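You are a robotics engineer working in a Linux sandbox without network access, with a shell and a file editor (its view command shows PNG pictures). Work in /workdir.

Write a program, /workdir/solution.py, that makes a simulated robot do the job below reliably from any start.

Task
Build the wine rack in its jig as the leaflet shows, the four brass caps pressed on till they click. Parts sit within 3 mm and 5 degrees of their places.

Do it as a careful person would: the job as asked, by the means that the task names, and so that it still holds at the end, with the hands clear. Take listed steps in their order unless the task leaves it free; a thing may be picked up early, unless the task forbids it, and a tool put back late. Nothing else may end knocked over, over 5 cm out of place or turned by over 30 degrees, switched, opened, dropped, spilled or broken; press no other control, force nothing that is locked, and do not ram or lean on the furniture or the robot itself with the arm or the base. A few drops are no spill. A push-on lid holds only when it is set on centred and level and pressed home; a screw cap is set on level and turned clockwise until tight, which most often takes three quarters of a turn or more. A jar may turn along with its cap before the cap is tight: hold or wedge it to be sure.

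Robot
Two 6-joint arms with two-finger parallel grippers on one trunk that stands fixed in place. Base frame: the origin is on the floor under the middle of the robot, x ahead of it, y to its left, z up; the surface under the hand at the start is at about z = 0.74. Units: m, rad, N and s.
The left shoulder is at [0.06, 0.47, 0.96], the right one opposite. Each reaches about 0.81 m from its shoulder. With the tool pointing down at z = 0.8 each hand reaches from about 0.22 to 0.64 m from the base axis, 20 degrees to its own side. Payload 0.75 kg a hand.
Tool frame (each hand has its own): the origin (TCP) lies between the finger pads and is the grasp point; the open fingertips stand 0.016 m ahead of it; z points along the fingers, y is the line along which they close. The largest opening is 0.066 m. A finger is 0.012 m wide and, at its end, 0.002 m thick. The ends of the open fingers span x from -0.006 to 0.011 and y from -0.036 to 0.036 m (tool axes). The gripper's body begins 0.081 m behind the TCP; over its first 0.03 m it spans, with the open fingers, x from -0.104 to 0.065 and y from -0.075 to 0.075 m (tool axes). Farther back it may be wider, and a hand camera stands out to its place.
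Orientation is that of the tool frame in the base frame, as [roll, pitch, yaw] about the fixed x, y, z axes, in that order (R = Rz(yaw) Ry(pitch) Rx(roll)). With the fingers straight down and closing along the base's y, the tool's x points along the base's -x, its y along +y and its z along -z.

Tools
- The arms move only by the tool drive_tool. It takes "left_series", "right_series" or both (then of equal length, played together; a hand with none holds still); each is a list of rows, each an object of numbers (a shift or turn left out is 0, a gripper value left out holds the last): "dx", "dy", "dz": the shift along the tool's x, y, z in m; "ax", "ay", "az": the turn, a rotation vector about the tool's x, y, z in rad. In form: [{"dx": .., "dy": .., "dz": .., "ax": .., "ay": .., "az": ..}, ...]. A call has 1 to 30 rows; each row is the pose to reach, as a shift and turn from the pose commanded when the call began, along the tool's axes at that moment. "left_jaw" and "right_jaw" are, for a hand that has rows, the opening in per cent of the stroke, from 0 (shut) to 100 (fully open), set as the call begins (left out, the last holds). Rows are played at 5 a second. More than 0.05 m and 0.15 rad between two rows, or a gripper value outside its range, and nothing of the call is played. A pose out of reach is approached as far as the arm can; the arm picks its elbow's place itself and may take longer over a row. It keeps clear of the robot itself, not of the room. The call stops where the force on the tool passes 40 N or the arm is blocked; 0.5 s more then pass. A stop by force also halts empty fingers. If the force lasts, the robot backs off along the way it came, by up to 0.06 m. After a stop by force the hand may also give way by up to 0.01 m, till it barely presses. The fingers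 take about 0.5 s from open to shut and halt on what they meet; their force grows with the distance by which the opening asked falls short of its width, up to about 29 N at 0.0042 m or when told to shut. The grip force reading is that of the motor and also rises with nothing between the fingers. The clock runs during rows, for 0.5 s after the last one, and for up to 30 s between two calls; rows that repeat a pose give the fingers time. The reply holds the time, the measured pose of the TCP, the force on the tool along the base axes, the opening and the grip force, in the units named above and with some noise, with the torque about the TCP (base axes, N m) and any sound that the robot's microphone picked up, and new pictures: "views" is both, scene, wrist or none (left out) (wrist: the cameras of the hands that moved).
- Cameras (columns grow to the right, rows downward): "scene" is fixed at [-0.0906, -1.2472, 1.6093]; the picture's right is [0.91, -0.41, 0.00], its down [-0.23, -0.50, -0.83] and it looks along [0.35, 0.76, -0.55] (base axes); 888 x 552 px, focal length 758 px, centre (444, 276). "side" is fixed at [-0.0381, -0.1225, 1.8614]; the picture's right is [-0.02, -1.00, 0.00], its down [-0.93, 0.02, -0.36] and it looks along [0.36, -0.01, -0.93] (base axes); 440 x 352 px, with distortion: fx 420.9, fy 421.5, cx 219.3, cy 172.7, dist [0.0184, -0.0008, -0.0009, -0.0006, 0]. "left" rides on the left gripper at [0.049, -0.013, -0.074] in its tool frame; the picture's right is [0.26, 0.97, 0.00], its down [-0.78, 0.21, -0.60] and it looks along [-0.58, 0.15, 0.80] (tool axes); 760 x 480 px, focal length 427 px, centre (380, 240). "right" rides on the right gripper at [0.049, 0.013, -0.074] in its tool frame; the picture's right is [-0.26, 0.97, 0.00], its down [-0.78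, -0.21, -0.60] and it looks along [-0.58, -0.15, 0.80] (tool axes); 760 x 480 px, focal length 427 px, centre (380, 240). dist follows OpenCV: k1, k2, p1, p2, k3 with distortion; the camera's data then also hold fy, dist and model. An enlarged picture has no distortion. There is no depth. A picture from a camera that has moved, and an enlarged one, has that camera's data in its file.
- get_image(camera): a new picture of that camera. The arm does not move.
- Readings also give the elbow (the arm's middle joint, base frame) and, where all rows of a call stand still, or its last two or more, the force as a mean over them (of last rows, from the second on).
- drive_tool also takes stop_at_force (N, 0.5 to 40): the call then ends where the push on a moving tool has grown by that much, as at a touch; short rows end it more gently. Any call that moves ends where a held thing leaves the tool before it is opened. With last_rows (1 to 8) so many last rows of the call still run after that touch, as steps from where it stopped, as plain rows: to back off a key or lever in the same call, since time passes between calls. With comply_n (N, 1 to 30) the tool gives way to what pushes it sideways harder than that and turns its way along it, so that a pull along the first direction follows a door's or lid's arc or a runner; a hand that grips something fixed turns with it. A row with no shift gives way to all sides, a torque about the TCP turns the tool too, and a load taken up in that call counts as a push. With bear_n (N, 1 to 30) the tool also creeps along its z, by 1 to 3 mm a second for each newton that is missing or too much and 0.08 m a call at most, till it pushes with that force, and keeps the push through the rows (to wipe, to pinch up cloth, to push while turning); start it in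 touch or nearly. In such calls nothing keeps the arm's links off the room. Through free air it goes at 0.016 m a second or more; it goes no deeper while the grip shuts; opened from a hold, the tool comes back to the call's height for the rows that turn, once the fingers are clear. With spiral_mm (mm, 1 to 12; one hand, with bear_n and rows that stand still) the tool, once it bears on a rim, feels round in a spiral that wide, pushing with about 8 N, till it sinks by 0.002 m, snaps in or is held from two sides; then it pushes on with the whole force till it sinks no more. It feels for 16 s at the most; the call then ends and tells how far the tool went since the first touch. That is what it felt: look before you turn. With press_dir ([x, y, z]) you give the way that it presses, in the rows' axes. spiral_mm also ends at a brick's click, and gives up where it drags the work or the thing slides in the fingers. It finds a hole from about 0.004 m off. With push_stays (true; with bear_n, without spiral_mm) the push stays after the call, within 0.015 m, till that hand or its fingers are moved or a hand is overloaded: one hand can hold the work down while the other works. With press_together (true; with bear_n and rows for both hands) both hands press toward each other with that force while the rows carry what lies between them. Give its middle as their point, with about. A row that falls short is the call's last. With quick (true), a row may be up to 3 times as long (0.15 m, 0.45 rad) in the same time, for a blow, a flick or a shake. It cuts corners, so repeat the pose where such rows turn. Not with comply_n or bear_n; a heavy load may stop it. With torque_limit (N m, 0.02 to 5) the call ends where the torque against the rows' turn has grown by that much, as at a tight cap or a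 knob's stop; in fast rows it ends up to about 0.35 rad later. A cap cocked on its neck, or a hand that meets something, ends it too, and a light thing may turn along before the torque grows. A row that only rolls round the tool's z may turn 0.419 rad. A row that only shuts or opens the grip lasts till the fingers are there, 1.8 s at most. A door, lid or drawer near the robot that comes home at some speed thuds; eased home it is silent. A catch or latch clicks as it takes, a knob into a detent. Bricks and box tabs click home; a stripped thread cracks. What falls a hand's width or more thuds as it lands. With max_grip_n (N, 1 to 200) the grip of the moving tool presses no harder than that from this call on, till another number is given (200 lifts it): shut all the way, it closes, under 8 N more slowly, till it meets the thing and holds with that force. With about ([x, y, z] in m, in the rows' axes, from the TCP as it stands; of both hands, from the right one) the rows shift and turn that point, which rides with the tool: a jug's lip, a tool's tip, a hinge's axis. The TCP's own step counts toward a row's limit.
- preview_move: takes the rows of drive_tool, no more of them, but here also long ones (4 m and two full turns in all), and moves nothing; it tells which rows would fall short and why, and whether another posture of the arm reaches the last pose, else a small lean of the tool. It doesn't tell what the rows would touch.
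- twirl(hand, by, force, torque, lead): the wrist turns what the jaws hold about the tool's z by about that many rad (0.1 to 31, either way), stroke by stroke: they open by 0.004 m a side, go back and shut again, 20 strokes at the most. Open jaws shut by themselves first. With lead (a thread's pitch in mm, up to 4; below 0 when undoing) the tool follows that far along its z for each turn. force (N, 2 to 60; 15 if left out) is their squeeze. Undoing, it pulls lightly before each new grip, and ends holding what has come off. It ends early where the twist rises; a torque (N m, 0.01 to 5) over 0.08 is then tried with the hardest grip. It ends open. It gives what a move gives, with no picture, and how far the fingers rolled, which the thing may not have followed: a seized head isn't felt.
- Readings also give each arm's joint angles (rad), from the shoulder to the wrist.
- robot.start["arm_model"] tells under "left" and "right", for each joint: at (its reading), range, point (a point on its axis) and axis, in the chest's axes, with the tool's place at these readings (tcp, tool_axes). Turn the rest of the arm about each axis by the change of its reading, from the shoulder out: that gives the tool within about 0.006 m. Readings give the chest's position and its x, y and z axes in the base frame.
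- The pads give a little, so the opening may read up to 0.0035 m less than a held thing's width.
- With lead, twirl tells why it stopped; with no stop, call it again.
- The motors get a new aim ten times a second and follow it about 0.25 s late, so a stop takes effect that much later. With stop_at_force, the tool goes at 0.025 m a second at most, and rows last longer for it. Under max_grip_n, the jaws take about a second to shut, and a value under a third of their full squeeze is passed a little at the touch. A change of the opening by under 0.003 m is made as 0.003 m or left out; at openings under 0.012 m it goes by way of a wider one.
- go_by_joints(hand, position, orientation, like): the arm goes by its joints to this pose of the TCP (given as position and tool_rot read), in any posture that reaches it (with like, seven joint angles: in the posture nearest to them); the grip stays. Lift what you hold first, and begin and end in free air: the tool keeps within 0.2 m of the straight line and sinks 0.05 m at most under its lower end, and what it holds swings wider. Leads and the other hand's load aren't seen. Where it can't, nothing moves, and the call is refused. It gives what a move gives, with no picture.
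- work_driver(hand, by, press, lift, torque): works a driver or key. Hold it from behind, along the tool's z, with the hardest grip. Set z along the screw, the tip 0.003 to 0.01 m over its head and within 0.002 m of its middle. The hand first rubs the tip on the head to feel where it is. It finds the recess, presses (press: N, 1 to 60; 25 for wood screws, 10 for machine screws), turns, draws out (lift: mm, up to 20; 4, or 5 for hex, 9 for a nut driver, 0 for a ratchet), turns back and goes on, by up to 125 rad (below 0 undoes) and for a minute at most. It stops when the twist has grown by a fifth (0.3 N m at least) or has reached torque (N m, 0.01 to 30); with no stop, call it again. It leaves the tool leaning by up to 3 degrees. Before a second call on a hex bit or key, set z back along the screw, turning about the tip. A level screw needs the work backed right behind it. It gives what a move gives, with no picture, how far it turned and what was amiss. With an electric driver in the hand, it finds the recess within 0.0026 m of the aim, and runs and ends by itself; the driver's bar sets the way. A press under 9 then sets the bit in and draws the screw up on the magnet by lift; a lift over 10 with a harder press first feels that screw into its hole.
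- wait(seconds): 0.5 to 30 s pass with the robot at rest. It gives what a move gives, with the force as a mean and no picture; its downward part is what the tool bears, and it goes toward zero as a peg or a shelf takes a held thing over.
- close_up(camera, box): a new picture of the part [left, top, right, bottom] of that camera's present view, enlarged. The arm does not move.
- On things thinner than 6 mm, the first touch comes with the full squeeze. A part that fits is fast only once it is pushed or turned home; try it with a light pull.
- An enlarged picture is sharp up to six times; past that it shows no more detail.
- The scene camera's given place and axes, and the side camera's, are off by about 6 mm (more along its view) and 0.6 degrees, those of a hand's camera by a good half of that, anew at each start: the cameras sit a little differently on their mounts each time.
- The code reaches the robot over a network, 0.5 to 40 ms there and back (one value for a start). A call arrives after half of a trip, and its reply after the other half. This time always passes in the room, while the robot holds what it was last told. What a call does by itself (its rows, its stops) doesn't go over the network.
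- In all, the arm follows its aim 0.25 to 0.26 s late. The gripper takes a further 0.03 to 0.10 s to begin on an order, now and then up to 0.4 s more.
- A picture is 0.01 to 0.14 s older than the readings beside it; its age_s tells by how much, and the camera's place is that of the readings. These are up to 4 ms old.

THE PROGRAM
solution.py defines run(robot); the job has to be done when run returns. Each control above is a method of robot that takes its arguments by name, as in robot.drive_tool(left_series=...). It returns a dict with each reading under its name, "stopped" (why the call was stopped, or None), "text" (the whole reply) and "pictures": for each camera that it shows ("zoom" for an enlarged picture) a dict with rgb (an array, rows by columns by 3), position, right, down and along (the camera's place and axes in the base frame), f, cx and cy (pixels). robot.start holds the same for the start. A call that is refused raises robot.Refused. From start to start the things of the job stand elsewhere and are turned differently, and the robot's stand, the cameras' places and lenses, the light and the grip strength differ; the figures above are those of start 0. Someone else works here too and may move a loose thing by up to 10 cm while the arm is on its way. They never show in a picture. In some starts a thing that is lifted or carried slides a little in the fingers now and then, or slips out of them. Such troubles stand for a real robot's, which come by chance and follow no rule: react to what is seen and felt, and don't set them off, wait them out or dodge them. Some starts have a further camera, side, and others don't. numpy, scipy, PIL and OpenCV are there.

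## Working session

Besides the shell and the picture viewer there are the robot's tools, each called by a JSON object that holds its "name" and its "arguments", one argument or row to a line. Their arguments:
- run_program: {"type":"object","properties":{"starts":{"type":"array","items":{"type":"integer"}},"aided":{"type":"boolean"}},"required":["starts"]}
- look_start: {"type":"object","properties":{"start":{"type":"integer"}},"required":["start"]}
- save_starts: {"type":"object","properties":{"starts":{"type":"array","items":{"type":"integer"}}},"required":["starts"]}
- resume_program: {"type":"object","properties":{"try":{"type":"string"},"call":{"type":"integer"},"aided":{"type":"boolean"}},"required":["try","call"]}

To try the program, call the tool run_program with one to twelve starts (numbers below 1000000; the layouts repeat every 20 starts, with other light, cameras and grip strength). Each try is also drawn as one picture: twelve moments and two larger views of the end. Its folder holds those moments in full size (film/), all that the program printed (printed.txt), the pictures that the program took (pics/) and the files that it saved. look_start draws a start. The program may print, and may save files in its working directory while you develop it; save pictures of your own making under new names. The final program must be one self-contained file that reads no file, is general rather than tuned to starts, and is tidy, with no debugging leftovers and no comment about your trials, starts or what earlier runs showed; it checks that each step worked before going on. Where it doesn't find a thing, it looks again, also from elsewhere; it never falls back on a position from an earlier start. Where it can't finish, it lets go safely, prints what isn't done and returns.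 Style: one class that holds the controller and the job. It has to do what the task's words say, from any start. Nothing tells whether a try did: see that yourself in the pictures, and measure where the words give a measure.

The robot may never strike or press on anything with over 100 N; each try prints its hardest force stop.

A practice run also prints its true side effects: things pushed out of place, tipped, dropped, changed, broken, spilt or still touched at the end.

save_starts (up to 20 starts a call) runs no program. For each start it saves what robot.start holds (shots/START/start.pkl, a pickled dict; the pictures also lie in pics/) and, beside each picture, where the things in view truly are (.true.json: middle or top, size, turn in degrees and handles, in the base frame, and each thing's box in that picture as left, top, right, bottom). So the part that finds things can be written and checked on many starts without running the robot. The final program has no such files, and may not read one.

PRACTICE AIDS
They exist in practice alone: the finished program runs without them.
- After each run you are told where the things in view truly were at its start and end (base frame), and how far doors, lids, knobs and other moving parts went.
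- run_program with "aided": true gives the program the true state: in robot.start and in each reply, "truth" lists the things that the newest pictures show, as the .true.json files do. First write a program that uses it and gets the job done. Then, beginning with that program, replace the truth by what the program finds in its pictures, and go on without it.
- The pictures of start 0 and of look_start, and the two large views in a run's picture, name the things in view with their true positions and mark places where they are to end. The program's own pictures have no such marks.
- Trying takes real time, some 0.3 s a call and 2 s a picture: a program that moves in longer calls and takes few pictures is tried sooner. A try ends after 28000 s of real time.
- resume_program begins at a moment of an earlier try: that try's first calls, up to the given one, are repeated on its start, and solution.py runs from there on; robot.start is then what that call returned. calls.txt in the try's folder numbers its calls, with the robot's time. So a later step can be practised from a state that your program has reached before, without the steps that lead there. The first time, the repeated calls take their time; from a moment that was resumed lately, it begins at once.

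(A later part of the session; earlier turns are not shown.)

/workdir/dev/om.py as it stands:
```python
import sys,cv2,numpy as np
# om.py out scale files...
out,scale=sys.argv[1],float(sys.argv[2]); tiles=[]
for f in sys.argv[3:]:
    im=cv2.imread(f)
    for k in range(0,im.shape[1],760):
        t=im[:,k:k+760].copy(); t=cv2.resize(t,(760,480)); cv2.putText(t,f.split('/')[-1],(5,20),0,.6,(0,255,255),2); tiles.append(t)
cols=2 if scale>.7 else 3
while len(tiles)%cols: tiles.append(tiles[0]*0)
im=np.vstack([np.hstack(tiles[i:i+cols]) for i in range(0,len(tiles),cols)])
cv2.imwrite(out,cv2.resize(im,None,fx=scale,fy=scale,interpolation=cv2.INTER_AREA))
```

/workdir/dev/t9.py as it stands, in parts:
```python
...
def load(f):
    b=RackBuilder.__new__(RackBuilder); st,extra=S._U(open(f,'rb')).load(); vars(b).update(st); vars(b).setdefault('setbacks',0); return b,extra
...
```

```bash
cd /workdir; cat dev/src/e_control.py
```

```text
# ---------------------------------------------------------------- the controller and the job

class RackBuilder:
    def __init__(self, robot):
        self.robot = robot
        self.rng = np.random.default_rng(0)
        self.jig = body('jig', shift())
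        self.holder = None
        self.fixtures, self.loose, self.built = [], [], []
        self.seats, self.handy, self.lost = {}, set(), []
        self.clicked, self.setbacks = False, 0
        self.ground = np.zeros(MAP_GRID.shape[:2], bool)
        self.table = Frame(shift(z=TABLE_Z), shape=blocks_shape(((-1000, -1000, -200), (1000, 1000, 0))))
        self.keep_out = [Frame(shift(), shape=blocks_shape(((-200, -700, 0), (450, 700, 150))))]
        self.arms = [self.make_arm(name) for name in ('left', 'right')]
        self.read(robot.start)

    # ------------------------------------------------------------ the arms

    def make_arm(self, name):
        """An arm's record. Its hand is the frame that the camera is fixed in, its jaws are the true tool frame."""
        start = self.robot.start
        shoulder = np.add(start['chest position'], start['arm_model'][name]['point'][1])
        hand = Frame(shift())
        jaws = Frame(shift(), spread(2.5, .35), parent=hand)
        picture = start['pictures'][name]
        camera = Frame(inverse(self.reading(start, name)) @ camera_pose(picture), parent=hand)
        return Record(name=name, shoulder=shift(*shoulder), stand=shift(*shoulder - [.44, 0, .74 - TABLE_Z]),
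                      errors=np.zeros(24), cov=np.diag(ARM_ERRORS ** 2), leads=np.zeros((2, 6)),
                      q=np.zeros(6), angles=None, aim=None, width=0, tint=None, held=None,
                      hand=hand, jaws=jaws, camera=camera, lens=lens_of(picture, camera),
                      grip=Frame(shift(), parent=jaws),
                      fingers=[Frame(shift(), None, finger_shape(side), jaws) for side in (-1, 1)],
                      palm=Frame(shift(), None, blocks_shape(*PALM), jaws),
                      forearm=Frame(shift(), shape=blocks_shape(((-330, -30, -30), (30, 30, 30)))),
                      upper_arm=Frame(shift(), shape=blocks_shape(((-30, -35, 0), (60, 35, 330)))),
                      base=Frame(shift(), shape=blocks_shape(((-300, -550, -400), (115, 550, -127)),
                                                             ((-70, -70, -127), (70, 70, 30)))))

    @staticmethod
    def reading(reply, name):
        R = Rotation.from_euler('xyz', reply[name + '_tool_rot']).as_matrix()
        return pose_of(reply[name + '_position'], R)

    def other(self, arm):
        return self.arms[arm is self.arms[0]]

    def read(self, reply):
        self.clicked |= any(word in (reply.get('heard') or '') for word in ('snap', 'click'))
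        for arm in self.arms:
            arm.width, arm.angles = reply[arm.name + '_width'], list(reply[arm.name + '_joint angles'])
            self.set_joints(arm, self.reading(reply, arm.name))

    def set_joints(self, arm, read_pose):
        q = posture(inverse(arm.shoulder) @ read_pose, .6057)[0]
        kept = np.r_[np.ones(18), np.full(6, np.exp(-.05 - np.abs(q - arm.q).sum() / .4))]
        arm.errors *= kept
        arm.cov = arm.cov * np.outer(kept, kept) + np.diag((1 - kept ** 2) * ARM_ERRORS ** 2)
        arm.q = q
        self.pose_arm(arm)

    def pose_arm(self, arm):
        """Brings the arm's frames into line with its joints and with what is known of its errors."""
        frames, J = self.true_links(arm, arm.q), error_jacobian(arm.q + arm.errors[:6])
        arm.upper_arm.pose, arm.forearm.pose, arm.hand.pose = frames[1], frames[3], frames[6]
        arm.hand.cov = J @ arm.cov @ J.T
        arm.base.pose = arm.stand @ step_pose(arm.errors[6:12])
        for finger, side in zip(arm.fingers, (-1, 1)):
            finger.pose = shift(y=side * arm.width / 2)

    @staticmethod
    def true_links(arm, q):
        frames = [arm.stand @ step_pose(arm.errors[6:12]) @ T for T in links(q + arm.errors[:6])]
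        return frames[:6] + [frames[6] @ step_pose(arm.errors[12:18] + arm.errors[18:])]

    def jaws_at(self, arm, q):
        return self.true_links(arm, q)[6] @ arm.jaws.pose

    @staticmethod
    def joints_for(arm, jaws):
        """The joint readings that put the jaws at these poses, and by how much the arm falls short."""
        tool = step_pose(arm.errors[12:18] + arm.errors[18:]) @ arm.jaws.pose
        q, short = posture(inverse(arm.base.pose) @ jaws @ inverse(tool))
        return q - arm.errors[:6], short

    def learn(self, arm, expected, cov):
        """Takes a hand pose found in pictures into the estimate of the arm's errors."""
        gain = arm.cov @ error_jacobian(arm.q + arm.errors[:6]).T @ np.linalg.inv(arm.hand.cov)
        arm.errors += gain @ pose_step(inverse(expected) @ arm.hand.pose)
        arm.cov -= gain @ (arm.hand.cov - cov) @ gain.T
        self.pose_arm(arm)

    def sync(self, arm):
        """Makes the robot's command one that holds the arm where it is."""
        aim, arm.leads = arm.q + leads(arm.q).mean(0), np.zeros((2, 6))
        T = arm.shoulder @ links(aim)[6]
        try:
            self.read(self.robot.go_by_joints(hand=arm.name, position=T[:3, 3].tolist(), like=arm.angles,
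                                              orientation=Rotation.from_matrix(T[:3, :3]).as_euler('xyz').tolist()))
        except self.robot.Refused:
            aim = arm.q if arm.aim is None else arm.aim
        arm.aim = aim

    def play(self, arm, aims, **options):
        """Commands these joint angles one after the other; gives the last reply."""
        if arm.aim is None:
            self.sync(arm)
        rows = [arm.aim]
        for aim in aims:
            step = pose_step(inverse(links(rows[-1])[6]) @ links(aim)[6])
            count = int(max(np.linalg.norm(step[:3]) / .045, np.linalg.norm(step[3:]) / .135)) + 1
            rows += list(np.linspace(rows[-1], aim, count + 1)[1:])
        for first in range(1, len(rows), 20):
            poses = inverse(links(arm.aim)[6]) @ links(rows[first:first + 20])[6]
            series = [dict(zip(('dx', 'dy', 'dz', 'ax', 'ay', 'az'), pose_step(T).tolist())) for T in poses]
            reply = self.robot.drive_tool(**{arm.name + '_series': series}, **options)
            self.read(reply)
            arm.aim = None if reply['stopped'] else rows[first:first + 20][-1]
            if reply['stopped']:
                break
        return reply

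    def drive(self, arm, path, learning=False, **options):
        """Leads the joints through the path, each commanded ahead by its friction, and lets them rest there."""
        q, side, aims = arm.q, np.full(6, -1), []
        for goal in path:
            moves = np.abs(goal - q) > 6e-4
            side, q = np.where(moves, goal > q, side), np.where(moves, goal, q)
            lead = leads(q) + arm.leads
            aims.append(q + np.where(side < 0, lead.mean(0), lead[side, np.arange(6)]))
        reply = self.play(arm, aims + [aims[-1], q + lead.mean(0)], **options)
        if learning and not reply['stopped']:
            for joint in np.flatnonzero(side >= 0):
                lead[side[joint], joint] += .5 * np.clip(q - arm.q, -.01, .01)[joint]
            arm.leads = np.clip(np.sort(lead, 0) - leads(q), -.02, .02)
        return reply

    def set_jaws(self, arm, width):
        self.play(arm, [arm.q if arm.aim is None else arm.aim] * 3, **{arm.name + '_jaw': percent(width)})

    def line(self, arm, goal, gap=.01, start=None):
        """The path that takes the jaws straight to a pose."""
        now = world(arm.jaws) if start is None else start
        step = pose_step(inverse(now) @ goal)
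        count = int(max(np.linalg.norm(step[:3]) / gap, np.linalg.norm(step[3:]) / (4 * gap))) + 1
        return self.joints_for(arm, np.array([now @ step_pose(step * k / count) for k in range(1, count + 1)]))[0]

    def miss(self, arm, goal):
        """How far the fingertips, or the held part's marks, are from where this pose of the jaws puts them."""
        points = np.array([[0, 0, .016]])
        if arm.held:
            points = carry(arm.grip.pose @ arm.held.pose, arm.held.shape.marks)
        return carry(goal, points) - carry(world(arm.jaws), points)

    def settle(self, arm, goal, within=.5 * MM, tries=5):
        """Goes straight to a pose and corrects till it is there; tells whether it is."""
        for _ in range(tries):
            if self.drive(arm, self.line(arm, goal), learning=True)['stopped']:
                return False
            if np.linalg.norm(self.miss(arm, goal) * [1, 1, .6], axis=1).max() < within:
                return True
        return np.linalg.norm(self.miss(arm, goal), axis=1).max() < 4 * within

    # ------------------------------------------------------------ keeping clear

    def things(self):
        return self.fixtures + self.built + self.loose + [arm.held for arm in self.arms if arm.held]

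    @staticmethod
    def parts_of(arm):
        return arm.fingers + [arm.palm, arm.forearm, arm.upper_arm]

    def obstacles(self):
        return [self.table] + self.fixtures + self.built + self.loose + self.keep_out + [arm.base for arm in self.arms]

    def room(self, arm, q, width, obstacles, load=None, enough=.02):
        """For each posture, the least distance of the hand, the forearm and a load from the obstacles."""
        points, radii = hand_balls(width)
        if load is not None:
            cover = np.concatenate([skin(box(*limits), .016) for limits in load.shape.boxes])
            points = np.r_[points, carry(arm.grip.pose @ load.pose, cover)]
            radii = np.r_[radii, np.zeros(len(cover))]
        frames = self.true_links(arm, q)
        forearm = carry(frames[3], np.outer(np.linspace(-FOREARM, 0, 9), [1, 0, 0]))
        return clearance(np.concatenate([carry(frames[6] @ arm.jaws.pose, points), forearm], 1),
                         np.r_[radii, np.full(9, .042)], obstacles, enough)

    def ways(self, arm, goal):
        """Paths of the joints to a posture that go up, across and down: plain ones first, then with side steps."""
        ends = self.jaws_at(arm, np.array([arm.q, goal]))
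        ways = [(np.zeros((2, 3)), extra) for extra in (0, .03, .06, .1, .15, .2, .26)]
        ways += [(-ends[:, :3, 2] * self.rng.uniform(0, .1, (2, 1)) + self.rng.normal(size=(2, 3)) * [k, k, k / 3],
                  self.rng.uniform(0, .2)) for k in np.linspace(0, .06, 60)]
        for sidesteps, extra in ways:
            aside = [shift(*step) @ T for step, T in zip(sidesteps, ends)]
            raised = [shift(z=max(T[2, 3] for T in aside) + extra - T[2, 3]) @ T for T in aside]
            stops = self.joints_for(arm, np.array([aside[0], *raised, aside[1]]))[0]
            stops = [arm.q, *np.clip(stops, JOINT_LO, JOINT_HI), goal]
            path = []
            for a, b in zip(stops, stops[1:]):
                step = pose_step(inverse(links(a)[6]) @ links(b)[6])
                count = max(np.linalg.norm(step[:3]) / .015, np.abs(b - a).max() / .055)
                path += list(np.linspace(a, b, int(count) + 2)[1:]) if count > .2 else []
            yield np.array(path + [goal])

    def route(self, arm, goal, width):
        """A clear path of the joints to a posture, or None. Near its ends it may be as tight as they are."""
        def room(q):
            return np.minimum(self.room(arm, q, width, self.obstacles(), arm.held),
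                              self.room(arm, q, width, self.parts_of(self.other(arm)), arm.held, .04) - .02)

        ends = np.array([arm.q, goal])
        at_ends, best, most = np.minimum(room(ends), 0) - 4 * MM, None, 0
        for attempt, path in enumerate(self.ways(arm, goal)):
            apart = (self.jaws_at(arm, path)[:, None] - self.jaws_at(arm, ends)) * [.04, .04, .04, 1]
            wanted, has = (at_ends + .2 * np.linalg.norm(apart, axis=(2, 3))).min(1), room(path)
            if (has > np.minimum(wanted, .012)).all():
                return path
            tightest = has[wanted > 0].min(initial=.012)
            if (has > np.minimum(wanted, .003)).all() and tightest > most:
                best, most = path, tightest
            if attempt > 20 and most > .004:
                break
        return best

    def follow(self, arm, path, **options):
        """Drives along a route, going on after a stop if the hand is as it was; tells whether it came to the end."""
        for _ in range(3):
            if not self.drive(arm, np.r_[path[:1], path[2:-2:2], path[-2:]], **options)['stopped']:
                self.sync(arm)
                off = pose_step(inverse(links(arm.q)[6]) @ links(path[-1])[6])
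                return np.linalg.norm(off[:3]) < .025 and np.linalg.norm(off[3:]) < .12
            if arm.held and not self.grips(arm, arm.held):
                break
            path = path[np.abs(path - arm.q).sum(1).argmin():]
        return False

    def travel(self, arm, postures, width=None):
        """Takes the arm to the first posture, the other arm making way for them all; tells whether it got there."""
        other, opening = self.other(arm), width or arm.width
        for last in (False, True):
            clear = self.room(arm, np.array(postures), opening, self.parts_of(other), arm.held, .04).min() > .025
            path = self.route(arm, postures[0], opening) if clear else None
            if path is not None:
                return self.follow(arm, path, **{arm.name + '_jaw': percent(width)} if width else {})
            if last or other.held or not self.make_way(other):
                return False

    def make_way(self, arm):
        """Folds the arm away on its own side; tells whether it moved there."""
        rest = np.array([.15 if arm.name == 'right' else -.15, -.45, 2.1, 0, 1.3, np.clip(arm.q[5], -1.5, 1.5)])
        path = self.route(arm, rest, arm.width) if np.abs(arm.q - rest).max() > .1 else None
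        return path is not None and self.follow(arm, path)

    # ------------------------------------------------------------ looking

    def picture(self, arm, focus=None, zoom=1):
        """A view from a hand's camera, enlarged about a pixel if one is given."""
        if zoom == 1:
            picture = self.robot.get_image(camera=arm.name)['pictures'][arm.name]
        else:
            half = arm.lens.size / zoom / 2
            middle = np.clip(focus, half, arm.lens.size - half)
            corners = np.r_[middle - half, middle + half].round().astype(int).tolist()
            picture = self.robot.close_up(camera=arm.name, box=corners)['pictures']['zoom']
        rgb = picture['rgb'].astype(np.float32)
        if arm.tint is None:
            arm.tint = table_tone(rgb)
        chance = materials(cv2.resize(rgb, None, fx=.5, fy=.5, interpolation=cv2.INTER_AREA), arm.tint)
        return Record(rgb=rgb, chance=chance, tint=arm.tint, arm=arm, **vars(lens_of(picture, arm.camera)),
                      blinds=arm.fingers + self.parts_of(self.other(arm)))

    @staticmethod
    def freeze(view):
        """The view as it is now, no longer following the arms."""
        return Record(**{**vars(view), 'camera': Frame(world(view.camera)),
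                         'blinds': [Frame(world(part), shape=part.shape) for part in view.blinds]})

    def viewpoints(self, arm, eyes, target, raised=12 * DEG):
        """Clear postures in which the camera looks at the target from one of the eyes, the handiest first."""
        along = unit(target - np.asarray(eyes))
        right = unit(np.cross(along, [0, 1, .01]))
        sights = np.array([pose_of(eye, np.c_[r, np.cross(a, r), a]) for eye, r, a in zip(eyes, right, along)])
        cameras = sights[:, None] @ turn(2, np.arange(18) * 20 * DEG) @ turn(0, -raised)
        q, short = self.joints_for(arm, cameras @ inverse(arm.camera.pose) @ arm.jaws.pose)
        cost = strain(q) + .05 * np.abs(q - arm.q).sum(-1) + np.where(short > 0, np.inf, 0)
        use = np.argsort(cost, 1)[:, :3]
        q, cost = np.take_along_axis(q, use[..., None], 1).reshape(-1, 6), np.take_along_axis(cost, use, 1).ravel()
        q = q[np.argsort(cost)[:np.isfinite(cost).sum()]]
        return q[self.room(arm, q, STROKE, self.obstacles(), enough=.03) > .025] if len(q) else q

    def look_from(self, arm, eye, target):
        """A view of the target from about the eye, or None if the arm can't get there."""
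        toward = unit((arm.base.pose[:3, 3] - eye) * [1, 1, 0])
        for back in np.arange(0, .2, .04):
            for q in self.viewpoints(arm, [eye + back * toward], target)[:2]:
                if self.travel(arm, [q], STROKE):
                    return self.picture(arm)
        return None

    def observe(self, views, part=None, thorough=False):
        """Fits the hands and the known things to the views and learns from it; tells whether they and the part show."""
        things, hands = self.things(), [view.arm.hand for view in views]
        moves = {thing: thing.parent or thing for thing in things if thing not in self.fixtures}
        free = hands + list(moves.values())
        before = [frame.pose for frame in free]
        prior = [self.seats.get(frame, frame).pose for frame in free]
        still = [thing for thing in things if thing is not part and thing.parent is None]
        mover, best = moves.get(part, Frame(shift())), None
        cov = mover.cov
        for attempt in range(4):
            for view, hand in zip(views, hands):
                for _ in range(2 if attempt > 1 or np.trace(hand.cov[:3, :3]) > (3 * MM) ** 2 else 0):
                    search(view, still, things, [hand], self.rng)
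            if part and attempt:
                mover.cov = cov + attempt ** 2 * (SLIDE if part.parent else lying(part.pose, 4, 2))
                search(views[attempt % len(views) - 1], [part], things, [mover], self.rng, 600)
            result = fit(views, things, things, free, prior, (14, 8, 5, 3))
            result.poses, result.total = [frame.pose for frame in free], result.found.sum()
            steps = [pose_step(inverse(pose) @ hand.pose) for pose, hand in zip(before, hands)]
            likely = all(step @ np.linalg.solve(hand.cov + spread(2, .4), step) < 60 for step, hand in zip(steps, hands))
            if likely and result.support > .4 and result.total > (1.02 * best.total if best else 0 if part else 30):
                best = result if not part or self.shows(views, part, result) else best
            mover.cov = cov
            for frame, pose in zip(free, before):
                frame.pose = pose
            if best and attempt >= thorough:
                break
        if best is None:
            return False
        for frame, pose in zip(free, best.poses):
            frame.pose = pose
        for view, pose in zip(views, before):
            self.learn(view.arm, pose, best.cov[view.arm.hand])
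        for (thing, mover), found in zip(moves.items(), best.found.sum(0)[len(self.fixtures):]):
            if thing not in self.built and found > 10:
                mover.cov = best.cov[mover] + (CREEP if thing.parent else lying(thing.pose, 1, .4))
        return True

    def shows(self, views, part, result):
        k = self.things().index(part)
        due, found = result.due[:, k].sum(), result.found[:, k].sum()
        colour = max(filled(views, part, self.things()), .7 if part.parent else .55)
        return found > 8 and (found / due * colour ** .5 > SURE or result.crisp[:, k].sum() > .68 * due)

    def locate_jaws(self, view):
        """Finds the fingers in their own camera's view."""
        arm = view.arm
        expected = arm.jaws.pose
        if np.trace(arm.jaws.cov[:3, :3]) > (2 * MM) ** 2:
            search(view, arm.fingers, [], [arm.jaws], self.rng)
        result = fit([view], arm.fingers, [], [arm.jaws], [expected], (10, 6, 4))
        if result.support > .3:
            arm.jaws.cov = result.cov[arm.jaws] + spread(.2, .03)
        else:
            arm.jaws.pose = expected
```

```bash
cd /workdir; cat dev/w_dev.py; grep -nE 'PLAN|False|LOSE|survey|STOP|HEARD|failed|ASIDE|LETGO|EXC' runs/021_start19/dbg.txt | head -20 | cut -c1-260; sed -n 1,400p runs/021_start19/dbg.txt | awk '$1+0>=55 && $1+0<=90' | cut -c1-240 | head -40
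```

```text
import pickle, time, sys, types, os, traceback, io
_m=types.ModuleType('rackdev'); _m.Frame=Frame; Frame.__module__='rackdev'; sys.modules['rackdev']=_m
class _P(pickle.Pickler):
    def persistent_id(self,o):
        if isinstance(o,Record):
            for k,v in SHAPES.items():
                if o is v: return ('shape',k)
            for k,v in enumerate(SEATS):
                if o is v: return ('seat',k)
class _U(pickle.Unpickler):
    def persistent_load(self,p): return SHAPES[p[1]] if p[0]=='shape' else SEATS[p[1]]
class Counter:
    def __init__(s,robot,log): s.r=robot; s.n=0; s.log=log; s.start=robot.start; s.Refused=robot.Refused; s.t=0; s.all=[]; s.drives=[]
    def __getattr__(s,name):
        def call(**k):
            s.n+=1; w=time.time(); r=getattr(s.r,name)(**k); s.t=r.get('time',s.t); s.last=r
            s.all.append((s.n,name,time.time()-w,k,{a:b for a,b in r.items() if a!='pictures'},{c:camera_pose(p) for c,p in r.get('pictures',{}).items()}))
            if r.get('stopped'): s.log('   STOP',r['stopped'][:90])
            if r.get('heard'): s.log('   HEARD',r['heard'])
            return r
        return call
def mm(v): return str((np.asarray(v)/MM).round(1).tolist()).replace(' ','')
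def overlay(view,things):
    im=np.ascontiguousarray(view.rgb[...,::-1].astype(np.uint8))
    s=samples(view,things,things,5)
    for p,k in zip(s.pixel,s.thing): cv2.circle(im,(int(round(p[0]*16)),int(round(p[1]*16))),8,(255,0,255) if things[k].parent else (255,255,0),-1,cv2.LINE_AA,4)
    return im
class Dev(RackBuilder):
    def log(self,*a): print('%d %.0f'%(self.robot.n,self.robot.t),*a,file=self.f,flush=True)
    def state(self): return {k:v for k,v in vars(self).items() if k not in('robot','f','dip','pushing')}|dict(calls=self.robot.n)
    def save(self,name,extra=None):
        with open(name,'wb') as f: _P(f).dump((self.state(),extra))
    def shows(self,views,part,result):
        k=self.things().index(part); self.note+=' [sup %.2f part %d,%d/%d fill %.2f]'%(result.support,result.found[:,k].sum(),result.crisp[:,k].sum(),result.due[:,k].sum(),filled(views,part,self.things()))
        return super().shows(views,part,result)
    def observe(self,views,part=None,thorough=False):
        e=[v.arm.hand.pose for v in views]; t=time.process_time(); self.note=''
        if KEEP and part: self.save('obs%d.pkl'%self.robot.n,([Record(**{**vars(v),'chance':None,'rgb':cv2.imencode('.jpg',v.rgb.astype(np.uint8),[1,97])[1]}) for v in views],part,thorough))
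        if part: mover=part.parent or part; p=mover.pose
        ok=super().observe(views,part,thorough)
        out=[]
        for v,x in zip(views,e):
            d=pose_step(inverse(x)@v.arm.hand.pose); out.append('%s %.1fmm %.2fd'%(v.arm.name[0],np.linalg.norm(d[:3])/MM,np.linalg.norm(d[3:])/DEG))
        if part: d=pose_step(inverse(p)@mover.pose); out.append('part %s %s'%(mm(d[:3]),(d[3:]/DEG).round(1).tolist()))
        self.log('  obs',ok,*out,self.note,'%.1fs'%(time.process_time()-t))
        ims=[cv2.resize(overlay(v,self.things()),(760,480)) for v in views]
        cv2.imwrite('o%04d.jpg'%self.robot.n,np.hstack(ims),[1,85])
        return ok
    def settle(self,arm,goal,*a):
        n=self.robot.n; ok=super().settle(arm,goal,*a); m=self.miss(arm,goal); self.log('  settle',ok,self.robot.n-n,mm(m[[0,-1]])); return ok
    def enter(self,arm,goal,target,watcher):
        self.dip=lambda:self.log('  dip',mm(self.miss(arm,goal(target.depth))[[0,-1]]))
        self.dip()
        ok=super().enter(arm,goal,target,watcher); del self.dip; self.log(' enter',ok,mm(self.miss(arm,goal(target.depth))[[0,-1]])); return ok
    def drive(self,arm,path,learning=False,**k):
        q0,f0=arm.q.copy(),arm.leads.copy()
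        r=super().drive(arm,path,learning,**k)
        self.robot.drives.append((self.robot.n,arm.name,q0,np.array(path),f0,arm.q.copy(),learning,bool(arm.held),None if arm.aim is None else arm.aim.copy()))
        if hasattr(self,'dip'): self.dip()
        return r
    def lower(self,arm,goal,target,watcher):
        ok=super().lower(arm,goal,target,watcher); self.log(' lower',ok,mm(self.miss(arm,goal(0))[[0,-1]])); return ok
    def release(self,arm,target,watcher):
        p=arm.held; ok=super().release(arm,target,watcher); self.log(' release',ok,mm(p.pose[:3,3]-target.pose[:3,3])); return ok
    def post_watcher(self,arm,marks,postures):
        t=time.process_time(); ok=super().post_watcher(arm,marks,postures); self.log(' watcher',ok,mm(world(arm.camera)[:3,3]-marks.mean(0)),'%.1fs'%(time.process_time()-t)); return ok
    def travel(self,arm,postures,width=None):
        ok=super().travel(arm,postures,width)
        if not ok: self.log('  travel failed',arm.name,(arm.q-postures[0]).round(2)); self.save('route%d.pkl'%self.robot.n,(arm,postures,width))
        return ok
    def plan(self):
        self.save('state%d.pkl'%self.robot.n); pickle.dump(self.robot.all,open('all.pkl','wb')); pickle.dump(self.robot.drives,open('drives.pkl','wb'))
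        if len(self.built)>=UNTIL: raise SystemError('until')
        t=time.process_time(); m=super().plan()
        if m is None: self.log('PLAN none'); return m
        g=m.grip@PAD
        self.log('PLAN',len(self.built),m.part.kind,m.arm.name,'cost %.1f tilt %.0f roll %.0f'%(m.cost,np.degrees(np.arctan2(g[2,0],-g[2,2])),np.degrees(g[2,1])),'at',mm(g[:3,3]),'from',mm(m.part.pose[:3,3]),'to',mm(m.target.pose[:3,3]),'%.1fs'%(time.process_time()-t)); return m
    def take(self,move):
        ok=super().take(move); self.log(' take',ok,'width',mm(move.arm.width)); return ok
    def push(self,arm,goal,tip):
        self.pushing=lambda r:self.log('  push',mm(carry(goal,tip)-carry(world(arm.jaws),tip)),(pose_step(inverse(goal)@world(arm.jaws))[3:]/DEG).round(1).tolist(),r[arm.name+'_contact_force'],((arm.aim-arm.q-(leads(arm.q)+arm.leads).mean(0))*1e3).round().astype(int).tolist() if arm.aim is not None else '')
        f=links(arm.q); self.log('  levers',rises(f,carry(f[6],tip)).round(2).tolist())
        super().push(arm,goal,tip); del self.pushing
    def play(self,*a,**k):
        r=super().play(*a,**k)
        if hasattr(self,'pushing'): self.pushing(r)
        return r
    def press(self,arm,cap):
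        ok=super().press(arm,cap); self.log(' press',ok); return ok
    def lose(self,part):
        self.log(' LOSE',part.kind,mm(world(part)[:3,3])); return super().lose(part)
    def survey(self,views,guesses=()):
        if self.built or self.loose: self.save('views%d.pkl'%self.robot.n,[Record(**{**vars(v),'chance':None,'rgb':cv2.imencode('.jpg',v.rgb.astype(np.uint8),[1,97])[1]}) for v in views])
        super().survey(views,guesses); self.log('survey',[k for k in HANDLING if self.lacking(k)],[(g.kind,mm(g.pose[:3,3])) for g in self.lost])
    def let_go(self,arm): self.log(' LETGO'); super().let_go(arm)
    def set_aside(self,arm): self.log(' ASIDE'); super().set_aside(arm)
    def build(self):
        try: super().build()
        except Exception: self.log('EXC',traceback.format_exc()[-1200:]); raise
    def __init__(self,robot):
        self.f=open('dbg.txt','w'); r=Counter(robot,self.log)
        if RESUME:
            vars(self).update(_U(open(RESUME,'rb')).load()[0]); self.robot=r; r.n=self.calls
        else:
            self.robot=r; super().__init__(r)
    def go(self):
        try: self.build() if RESUME else self.run()
        except Exception: self.log(traceback.format_exc()[-1200:])
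        pickle.dump(self.robot.all,open('all.pkl','wb')); pickle.dump(self.robot.drives,open('drives.pkl','wb')); self.log('END built',len(self.built),'cpu %.0f'%time.process_time()); print('built',len(self.built))
RESUME=None
KEEP=True
UNTIL=99
def run(robot): Dev(robot).go()
5:19 27   obs False l 0.0mm 0.00d  0.0s
7:25 34   obs False l 0.0mm 0.00d  0.0s
8:28 36   obs False l 0.0mm 0.00d  0.0s
12:43 59   obs False r 0.0mm 0.00d  0.0s
14:49 66   obs False r 0.0mm 0.00d  0.0s
15:52 69   obs False r 0.0mm 0.00d  0.0s
17:55 73 survey [] []
18:55 73 PLAN 0 cap right cost 2.3 tilt 36 roll 0 at [-0.0,0.0,9.0] from [170.0,-35.8,-8.0] to [-160.0,116.0,-8.0] 5.8s
22:65 122  take False width 32.1
23:65 122 PLAN 0 cap right cost 2.3 tilt 36 roll 0 at [-0.0,0.0,9.0] from [170.1,-35.6,-8.0] to [-160.0,116.0,-8.0] 5.3s
24:68 129   obs False r 0.0mm 0.00d part [-0.0,0.0,0.0] [0.0, -0.0, 0.0]  [sup 0.56 part 0,0/63 fill 0.00] [sup 0.56 part 0,0/63 fill 0.00] [sup 0.56 part 0,0/63 fill 0.00] [sup 0.56 part 0,0/63 fill 0.00] 1.2s
25:68 129  LOSE cap [170.1,-35.6,-8.0]
26:68 129  take False width 32.1
44:127 218 survey [] []
45:127 218 PLAN 0 rail right cost 0.5 tilt 36 roll 0 at [20.0,0.0,1.0] from [-144.6,-193.9,0.7] to [104.0,0.0,9.0] 6.4s
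63:159 282 PLAN 1 rail left cost 0.1 tilt 24 roll 0 at [-20.0,0.0,0.6] from [-91.3,275.7,0.9] to [-104.0,0.0,9.0] 5.5s
80:186 330 PLAN 2 cross left cost 0.1 tilt 24 roll 0 at [-20.0,0.0,0.6] from [-40.2,297.2,0.5] to [0.0,104.0,9.0] 5.9s
98:217 382 PLAN 3 cross right cost 0.0 tilt 6 roll 0 at [-20.0,0.0,-0.5] from [19.3,-333.2,0.8] to [0.0,-104.0,9.0] 4.8s
116:248 429 PLAN 4 middle right cost 0.0 tilt 6 roll 0 at [20.0,0.0,-0.5] from [72.5,-289.7,0.6] to [0.0,0.0,9.0] 4.8s
134:281 482 PLAN 5 key right cost 0.1 tilt 12 roll 0 at [-20.0,0.0,-0.1] from [123.5,-301.0,-0.2] to [0.0,0.0,9.0] 4.5s
55 73   obs True r 2.2mm 0.16d  0.0s
55 73 survey [] []
55 73 PLAN 0 cap right cost 2.3 tilt 36 roll 0 at [-0.0,0.0,9.0] from [170.0,-35.8,-8.0] to [-160.0,116.0,-8.0] 5.8s
60 112   obs True r 2.1mm 0.99d part [0.1,0.2,-0.0] [0.0, -0.0, -0.4]  [sup 0.65 part 39,50/63 fill 0.93] 0.4s
61 114   settle True 1 [[-1.2,-0.2,0.9],[-1.2,-0.2,0.9]]
62 116   settle True 1 [[-1.0,0.1,-0.5],[-1.0,0.1,-0.5]]
65 122  take False width 32.1
65 122 PLAN 0 cap right cost 2.3 tilt 36 roll 0 at [-0.0,0.0,9.0] from [170.1,-35.6,-8.0] to [-160.0,116.0,-8.0] 5.3s
68 129   obs False r 0.0mm 0.00d part [-0.0,0.0,0.0] [0.0, -0.0, 0.0]  [sup 0.56 part 0,0/63 fill 0.00] [sup 0.56 part 0,0/63 fill 0.00] [sup 0.56 part 0,0/63 fill 0.00] [sup 0.56 part 0,0/63 fill 0.00] 1.2s
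68 129  LOSE cap [170.1,-35.6,-8.0]
68 129  take False width 32.1
74 143   obs True l 0.5mm 0.29d  0.3s
77 147   obs True l 0.7mm 0.03d  0.2s
80 151   obs True l 0.5mm 0.09d  0.2s
83 154   obs True l 0.4mm 0.09d  0.3s
86 158   obs True l 0.1mm 0.03d  0.2s
89 161   obs True l 0.2mm 0.07d  0.2s
```

```bash
cd /workdir; python3 - <<'E'
import pickle
A=pickle.load(open('runs/021_start19/all.pkl','rb'))
for n,name,wall,kw,rep,cams in A:
    if 56<=n<=70 or 698<=n<=708:
        print(n,name,{k:(v if not isinstance(v,list) else len(v)) for k,v in kw.items()}, rep.get('time'), 'L',rep.get('left_width'),rep.get('left_grip_force'),'R',rep.get('right_width'),rep.get('right_grip_force'),rep.get('heard'),rep.get('stopped'))
E
ls runs/021_start19 | head -60; ls runs/021_start19/pics | sed -n 1,40p
```

```text
56 drive_tool {'right_series': 20, 'right_jaw': 48.484848484848484} 104.5 L 0.066 0.1 R 0.0321 0.1 None None
57 drive_tool {'right_series': 20, 'right_jaw': 48.484848484848484} 109.0 L 0.066 0.0 R 0.0321 0.2 None None
58 drive_tool {'right_series': 10, 'right_jaw': 48.484848484848484} 111.6 L 0.066 0.1 R 0.0321 0.1 None None
59 go_by_joints {'hand': 'right', 'position': 3, 'like': 7, 'orientation': 3} 112.3 L 0.066 0.0 R 0.0321 0.1 None None
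60 get_image {'camera': 'right'} None L None None R None None None None
61 drive_tool {'right_series': 5} 114.4 L 0.066 0.1 R 0.0321 0.1 None None
62 drive_tool {'right_series': 5} 116.0 L 0.066 0.0 R 0.0321 0.1 None None
63 drive_tool {'right_series': 3, 'right_jaw': 0.0} 117.3 L 0.066 0.0 R 0.0 17.6 None None
64 drive_tool {'right_series': 3, 'right_jaw': 48.484848484848484} 119.5 L 0.066 0.1 R 0.0321 0.0 None None
65 drive_tool {'right_series': 7} 121.5 L 0.066 0.1 R 0.0321 0.0 None None
66 drive_tool {'right_series': 5, 'right_jaw': 48.484848484848484} 128.6 L 0.066 0.1 R 0.0321 0.1 None None
67 go_by_joints {'hand': 'right', 'position': 3, 'like': 7, 'orientation': 3} 129.3 L 0.066 0.2 R 0.0321 0.1 None None
68 get_image {'camera': 'right'} None L None None R None None None None
69 drive_tool {'right_series': 20} 135.3 L 0.066 0.0 R 0.0321 0.0 None None
70 drive_tool {'right_series': 6} 137.0 L 0.066 0.2 R 0.0321 0.1 None None
698 drive_tool {'right_series': 5} 1221.6 L 0.0303 0.1 R 0.0321 0.1 None None
699 drive_tool {'right_series': 3} 1222.8 L 0.0303 0.0 R 0.0321 0.1 None None
700 drive_tool {'right_series': 3} 1224.0 L 0.0303 0.2 R 0.0321 0.0 None None
701 drive_tool {'right_series': 3} 1225.1 L 0.0303 0.0 R 0.0321 0.1 None None
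702 drive_tool {'right_series': 3, 'right_jaw': 0.0} 1226.5 L 0.0303 0.1 R 0.0 18.1 None None
703 drive_tool {'right_series': 3, 'right_jaw': 48.484848484848484} 1228.7 L 0.0303 0.0 R 0.0321 0.0 None None
704 drive_tool {'right_series': 7} 1230.6 L 0.0303 0.1 R 0.0321 0.1 None None
705 drive_tool {'right_series': 5, 'right_jaw': 48.484848484848484} 1234.1 L 0.0303 0.1 R 0.0321 0.0 None None
706 go_by_joints {'hand': 'right', 'position': 3, 'like': 7, 'orientation': 3} 1234.8 L 0.0303 0.1 R 0.0321 0.0 None None
707 get_image {'camera': 'right'} None L None None R None None None None
708 drive_tool {'right_series': 5} 1236.8 L 0.0303 0.0 R 0.0321 0.1 None None
all.pkl
calls.txt
dbg.txt
drives.pkl
film
film.png
o0008.jpg
o0013.jpg
o0016.jpg
o0019.jpg
o0022.jpg
o0025.jpg
o0028.jpg
o0031.jpg
o0037.jpg
o0040.jpg
o0043.jpg
o0046.jpg
o0049.jpg
o0052.jpg
o0055.jpg
o0060.jpg
o0068.jpg
o0074.jpg
o0077.jpg
o0080.jpg
o0083.jpg
o0086.jpg
o0089.jpg
o0092.jpg
o0098.jpg
o0101.jpg
o0104.jpg
o0107.jpg
o0110.jpg
o0113.jpg
o0116.jpg
o0119.jpg
o0124.jpg
o0127.jpg
o0132.jpg
o0138.jpg
o0147.jpg
o0151.jpg
o0155.jpg
o0159.jpg
o0163.jpg
o0168.jpg
o0176.jpg
o0179.jpg
o0182.jpg
o0186.jpg
o0190.jpg
o0195.jpg
o0203.jpg
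o0207.jpg
o0210.jpg
o0213.jpg
o0217.jpg
o0220.jpg
000_left.json
000_left.png
000_right.json
000_right.png
000_scene.json
000_scene.png
000_side.json
000_side.png
004_left.json
004_left.png
009_right.json
009_right.png
016_left.json
016_left.png
019_left.json
019_left.png
023_left.json
023_left.png
026_left.json
026_left.png
030_left.json
030_left.png
033_left.json
033_left.png
037_left.json
037_left.png
045_right.json
045_right.png
048_right.json
048_right.png
052_right.json
052_right.png
055_right.json
055_right.png
059_right.json
059_right.png
062_right.json
062_right.png
066_right.json
066_right.png
```

```bash
cd /workdir; python3 dev/om.py m1.png 0.9 runs/021_start19/o0060.jpg runs/021_start19/o0068.jpg; grep -nE 'PLAN|False|LOSE|survey|STOP|HEARD|failed|ASIDE|LETGO|EXC' runs/021_start19/dbg.txt | tail -32 | cut -c1-200; cat runs/021_start19/printed.txt | tail -30 | cut -c1-300
```

```text
390:746 1303    HEARD snap
394:747 1306 PLAN 18 cap right cost 0.2 tilt 30 roll 0 at [0.0,0.0,8.8] from [171.8,-142.9,-8.4] to [104.0,-104.0,143.0] 0.9s
416:783 1358    HEARD snap
420:784 1361 PLAN none
421:784 1361 PLAN none
424:795 1381   obs False l 0.0mm 0.00d  0.1s
426:801 1388   obs False l 0.0mm 0.00d  0.1s
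431:819 1414   obs False r 0.0mm 0.00d  0.2s
433:825 1422   obs False r 0.0mm 0.00d  0.1s
434:828 1424   obs False r 0.0mm 0.00d  0.2s
436:831 1428 survey [] []
437:831 1428 PLAN none
438:831 1428 PLAN none
439:831 1428 PLAN none
442:843 1452   obs False l 0.0mm 0.00d  0.1s
444:849 1459   obs False l 0.0mm 0.00d  0.2s
448:864 1482   obs False r 0.0mm 0.00d  0.5s
449:867 1486   obs False r 0.0mm 0.00d  0.2s
451:873 1493   obs False r 0.0mm 0.00d  0.2s
452:876 1496   obs False r 0.0mm 0.00d  0.1s
454:879 1500 survey [] []
455:879 1500 PLAN none
456:879 1500 PLAN none
457:879 1500 PLAN none
460:890 1523   obs False l 0.0mm 0.00d  0.2s
462:896 1530   obs False l 0.0mm 0.00d  0.2s
467:913 1555   obs False r 0.0mm 0.00d  0.1s
468:916 1558   obs False r 0.0mm 0.00d  0.1s
469:919 1562   obs False r 0.0mm 0.00d  0.1s
470:922 1565   obs False r 0.0mm 0.00d  0.4s
472:925 1569 survey [] []
473:925 1569 PLAN none
Not done. Still to be fitted: cap.
built 19
```

View /workdir/dev/m1.png

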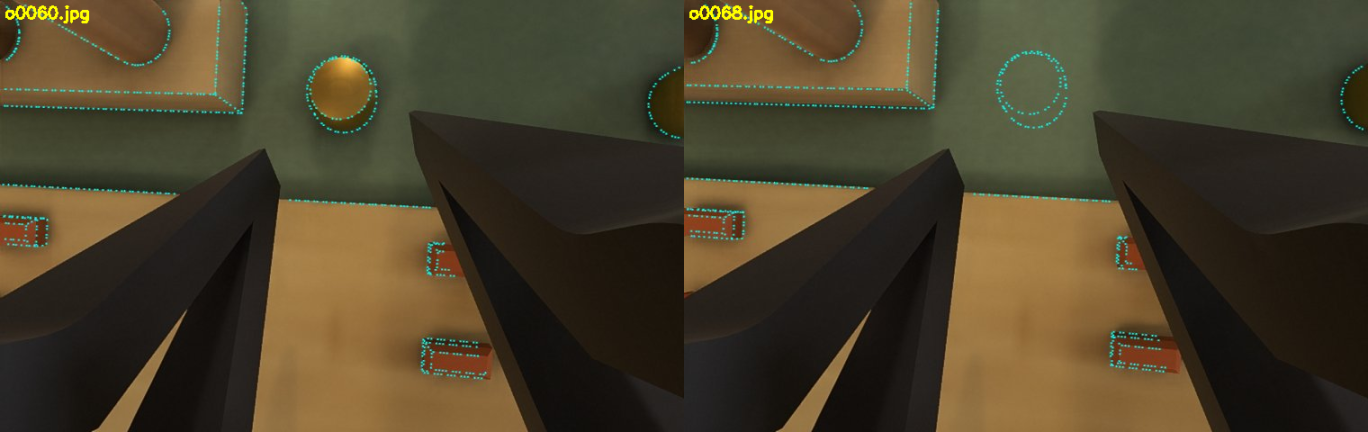

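```bash
cd /workdir; cat dev/om.py; ls -la m1.png 2>/dev/null && mv m1.png dev/m1.png
```

```text
import sys,cv2,numpy as np
# om.py out scale files...
out,scale=sys.argv[1],float(sys.argv[2]); tiles=[]
for f in sys.argv[3:]:
    im=cv2.imread(f)
    for k in range(0,im.shape[1],760):
        t=im[:,k:k+760].copy(); t=cv2.resize(t,(760,480)); cv2.putText(t,f.split('/')[-1],(5,20),0,.6,(0,255,255),2); tiles.append(t)
cols=2 if scale>.7 else 3
while len(tiles)%cols: tiles.append(tiles[0]*0)
im=np.vstack([np.hstack(tiles[i:i+cols]) for i in range(0,len(tiles),cols)])
cv2.imwrite(out,cv2.resize(im,None,fx=scale,fy=scale,interpolation=cv2.INTER_AREA))
-rw-r--r-- 1 agent agent 519675 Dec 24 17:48 m1.png
```

View /workdir/dev/m1.png

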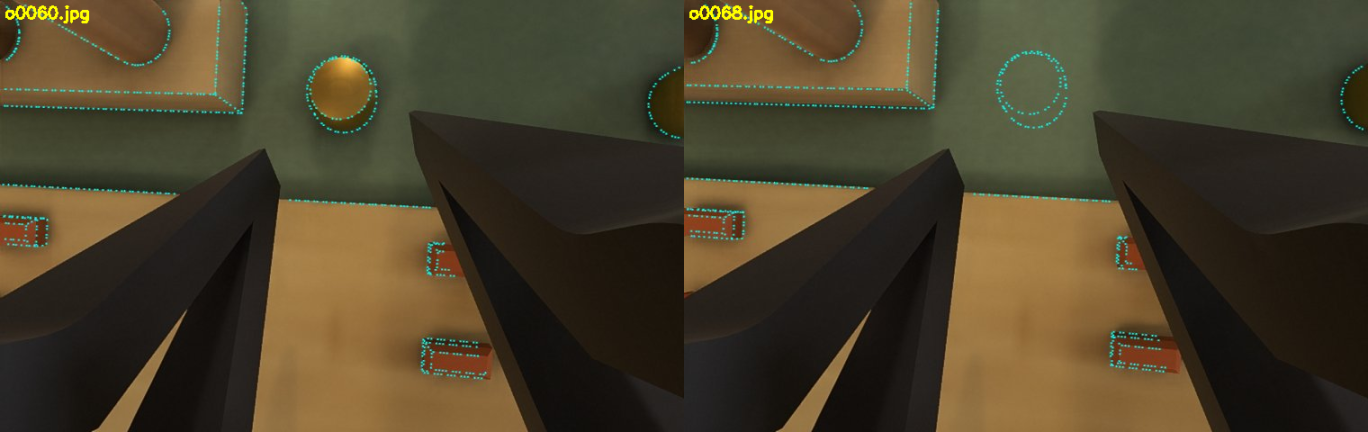

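```bash
cd /workdir; awk '$1+0>=685 && $1+0<=730' runs/021_start19/dbg.txt | cut -c1-200 | head -40; echo; grep -H -B6 'take False' runs/02[01]_start*/dbg.txt | grep -E 'PLAN|take False|LOSE' | cut -c1-190
```

```text
686 1202   settle True 3 [[-0.3,-0.6,-0.6],[-0.3,-0.6,-0.6]]
687 1203   levers [0.0, -0.41, -0.3, 0.02, -0.03, -0.0]
688 1204   push [0.2,0.8,3.7] [0.1, -0.5, 0.0] [0.9, 0.0, 4.7] [-1, 13, 11, 4, -6, -4]
689 1206   push [-0.4,0.1,5.2] [-0.0, -0.0, 0.1] [3.0, 3.4, 13.4] [0, 21, 16, 2, -2, -5]
690 1207   push [0.3,-0.2,5.9] [0.1, 0.2, -0.2] [3.2, 2.9, 15.6] [1, 29, 18, -3, -1, 2]
691 1208    HEARD snap
691 1208   push [0.3,-0.1,6.4] [-0.0, 0.2, -0.2] [4.4, 4.0, 20.7] [1, 35, 18, -5, 4, 4]
692 1210  press True
692 1210  release True [0.1,-0.0,-2.0]
692 1210 PLAN 17 cap right cost 0.0 tilt 18 roll 0 at [0.0,0.0,8.3] from [186.6,-412.0,-8.1] to [-104.0,104.0,143.0] 1.6s
696 1218   obs True r 0.2mm 0.01d part [0.2,1.0,-0.0] [-0.0, -0.0, 0.2]  [sup 0.55 part 35,46/65 fill 0.94] 0.2s
697 1220   settle True 1 [[0.4,-0.2,1.1],[0.4,-0.2,1.1]]
701 1225   settle True 4 [[0.1,-0.1,-3.5],[0.1,-0.1,-3.5]]
704 1231  take False width 32.1
704 1231 PLAN 17 cap right cost 0.0 tilt 18 roll 0 at [0.0,0.0,8.3] from [186.9,-411.0,-8.1] to [-104.0,104.0,143.0] 1.7s
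707 1235   obs True r 0.5mm 0.02d part [3.8,0.7,-0.1] [-0.0, -0.0, -0.1]  [sup 0.56 part 35,43/64 fill 0.93] 0.2s
709 1238   settle True 2 [[0.2,-0.2,0.1],[0.2,-0.2,0.1]]
710 1240   settle True 1 [[-0.0,0.2,1.4],[-0.0,0.2,1.4]]
713 1243   obs True r 0.0mm 0.00d part [0.1,-0.7,-1.2] [0.1, -0.1, -0.2]  [sup 0.60 part 45,65/77 fill 0.94] 0.2s
713 1243  take True width 20.4
725 1281  watcher True [92.1,184.8,117.8] 0.2s
727 1281   obs True r 0.4mm 0.06d l 0.4mm 0.05d part [-0.1,-0.0,0.9] [-0.4, 0.8, -0.2]  [sup 0.61 part 70,105/120 fill 0.81] 0.7s
728 1283   settle True 1 [[0.8,-0.1,0.5],[0.8,-0.1,0.5]]
730 1283   obs True r 0.2mm 0.02d l 0.3mm 0.03d part [-0.0,-0.0,-0.1] [-0.2, 0.3, -0.1]  [sup 0.63 part 73,107/117 fill 0.82] 0.6s
730 1283   dip [[0.7,-0.1,-5.8],[0.7,-0.1,-5.8]]

runs/020_start18/dbg.txt-468 779 PLAN 10 rail right cost 0.3 tilt 36 roll 0 at [20.0,0.0,1.0] from [-149.2,-345.3,0.7] to [104.0,0.0,132.0] 0.9s
runs/020_start18/dbg.txt-472 788  LOSE rail [-149.2,-345.3,0.7]
runs/020_start18/dbg.txt:472 788  take False width 29.6
runs/020_start19/dbg.txt-229 393 PLAN 5 key right cost 0.1 tilt 12 roll 0 at [-20.0,0.0,-0.1] from [123.5,-301.6,-0.1] to [0.0,0.0,9.0] 1.3s
runs/020_start19/dbg.txt-235 414  LOSE key [123.5,-301.6,-0.1]
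runs/020_start19/dbg.txt:235 414  take False width 30.0
runs/020_start19/dbg.txt-449 783 PLAN 11 rail left cost 0.1 tilt 24 roll 0 at [-20.0,0.0,0.6] from [-147.9,291.0,0.9] to [-104.0,0.0,132.0] 0.6s
runs/020_start19/dbg.txt:463 811  take False width 19.2
runs/020_start21/dbg.txt-203 338 PLAN 4 middle right cost 0.0 tilt 6 roll 0 at [20.0,0.0,-0.5] from [94.6,-276.9,0.4] to [0.0,0.0,9.0] 1.3s
runs/020_start21/dbg.txt-206 346  LOSE middle [94.6,-276.9,0.4]
runs/020_start21/dbg.txt:206 346  take False width 29.9
runs/020_start25/dbg.txt-71 132 PLAN 1 rail left cost 0.2 tilt 24 roll 0 at [-20.0,0.0,0.6] from [-104.1,270.7,1.1] to [-104.0,0.0,9.0] 6.2s
runs/020_start25/dbg.txt-74 145  LOSE rail [-104.1,270.7,1.1]
runs/020_start25/dbg.txt:74 145  take False width 30.0
runs/020_start31/dbg.txt-43 58 PLAN 0 cap right cost 1.7 tilt 36 roll 0 at [-0.0,0.0,9.0] from [183.8,-83.9,-8.0] to [104.0,-172.0,-8.0] 3.3s
runs/020_start31/dbg.txt-47 86  LOSE cap [183.8,-83.9,-8.0]
runs/020_start31/dbg.txt:47 86  take False width 32.0
runs/020_start33/dbg.txt-322 528 PLAN 5 key right cost 0.1 tilt 6 roll 0 at [-36.0,0.0,-0.5] from [1.1,1.0,10.9] to [0.0,0.0,9.0] 2.2s
runs/020_start33/dbg.txt-325 534  LOSE key [1.1,1.6,11.4]
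runs/020_start33/dbg.txt:325 534  take False width 30.0
runs/020_start35/dbg.txt-596 994 PLAN 15 key left cost 0.4 tilt 30 roll 0 at [36.0,0.0,0.8] from [138.2,308.0,-0.8] to [0.0,0.0,132.0] 0.5s
runs/020_start35/dbg.txt-600 1005  LOSE key [138.2,308.0,-0.8]
runs/020_start35/dbg.txt:600 1005  take False width 29.9
runs/020_start36/dbg.txt-92 161 PLAN 1 rail right cost 0.0 tilt 6 roll 0 at [20.0,0.0,-0.5] from [-152.5,-285.2,0.8] to [-104.0,0.0,9.0] 2.5s
runs/020_start36/dbg.txt:101 182  take False width 0.0
runs/020_start36/dbg.txt-313 518 PLAN 7 post left cost 0.2 tilt 36 roll 0 at [0.0,-0.0,50.0] from [182.9,125.1,13.3] to [-104.0,104.0,18.0] 3.9s
runs/020_start36/dbg.txt:322 536  take False width 18.6
runs/020_start37/dbg.txt-215 357 PLAN 4 middle left cost 0.1 tilt 12 roll 0 at [20.0,0.0,-0.1] from [95.3,271.7,0.5] to [0.0,0.0,9.0] 1.8s
runs/020_start37/dbg.txt-219 369  LOSE middle [95.3,271.7,0.5]
runs/020_start37/dbg.txt:219 369  take False width 30.1
runs/021_start19/dbg.txt-55 73 PLAN 0 cap right cost 2.3 tilt 36 roll 0 at [-0.0,0.0,9.0] from [170.0,-35.8,-8.0] to [-160.0,116.0,-8.0] 5.8s
runs/021_start19/dbg.txt:65 122  take False width 32.1
runs/021_start19/dbg.txt-65 122 PLAN 0 cap right cost 2.3 tilt 36 roll 0 at [-0.0,0.0,9.0] from [170.1,-35.6,-8.0] to [-160.0,116.0,-8.0] 5.3s
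runs/021_start19/dbg.txt-68 129  LOSE cap [170.1,-35.6,-8.0]
runs/021_start19/dbg.txt:68 129  take False width 32.1
runs/021_start19/dbg.txt-510 891 PLAN 12 cross left cost 0.1 tilt 24 roll 0 at [20.0,0.0,0.6] from [27.4,271.6,0.6] to [0.0,104.0,132.0] 4.1s
runs/021_start19/dbg.txt-513 902  LOSE cross [27.4,271.6,0.6]
runs/021_start19/dbg.txt:513 902  take False width 30.0
runs/021_start19/dbg.txt-692 1210 PLAN 17 cap right cost 0.0 tilt 18 roll 0 at [0.0,0.0,8.3] from [186.6,-412.0,-8.1] to [-104.0,104.0,143.0] 1.6s
runs/021_start19/dbg.txt:704 1231  take False width 32.1
runs/021_start23/dbg.txt-100 174 PLAN 1 rail left cost 0.1 tilt 24 roll 0 at [-20.0,0.0,0.6] from [-134.3,317.8,1.0] to [-104.0,0.0,9.0] 2.4s
runs/021_start23/dbg.txt:107 190  take False width 0.0
runs/021_start23/dbg.txt-220 358 PLAN 4 middle right cost 0.0 tilt 6 roll 0 at [-20.0,0.0,-0.5] from [71.5,-319.6,0.1] to [0.0,0.0,9.0] 1.5s
runs/021_start23/dbg.txt:228 373  take False width 0.0
runs/021_start29/dbg.txt-273 460 PLAN 6 middle left cost 2.8 tilt 17 roll -8 at [20.5,0.0,1.3] from [222.3,327.7,0.9] to [56.0,332.0,1.0] 5.7s
runs/021_start29/dbg.txt:281 481  take False width 0.0
runs/021_start29/dbg.txt-441 760 PLAN 10 rail right cost 0.1 tilt 18 roll 0 at [20.0,0.0,0.3] from [-75.3,-323.0,0.2] to [104.0,0.0,132.0] 0.9s
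runs/021_start29/dbg.txt-445 768  LOSE rail [-75.3,-323.0,0.2]
runs/021_start29/dbg.txt:445 768  take False width 29.5
runs/021_start33/dbg.txt-501 844 PLAN 11 rail left cost 0.1 tilt 18 roll 0 at [-20.0,0.0,0.3] from [-139.8,341.3,0.9] to [-104.0,0.0,132.0] 0.7s
runs/021_start33/dbg.txt:505 852  take False width 29.5
runs/021_start36/dbg.txt-817 1401 PLAN 14 middle left cost 0.7 tilt 6 roll 0 at [68.0,0.0,-0.5] from [-203.6,73.5,0.9] to [0.0,0.0,132.0] 0.6s
runs/021_start36/dbg.txt-821 1410  LOSE middle [-203.6,73.5,0.9]
runs/021_start36/dbg.txt:821 1410  take False width 30.1
runs/021_start38/dbg.txt-303 495 PLAN 6 middle right cost 1.3 tilt 6 roll 0 at [20.0,0.0,-0.5] from [-163.4,-58.2,17.1] to [-88.0,-292.0,1.0] 2.6s
runs/021_start38/dbg.txt:311 517  take False width 30.0
```

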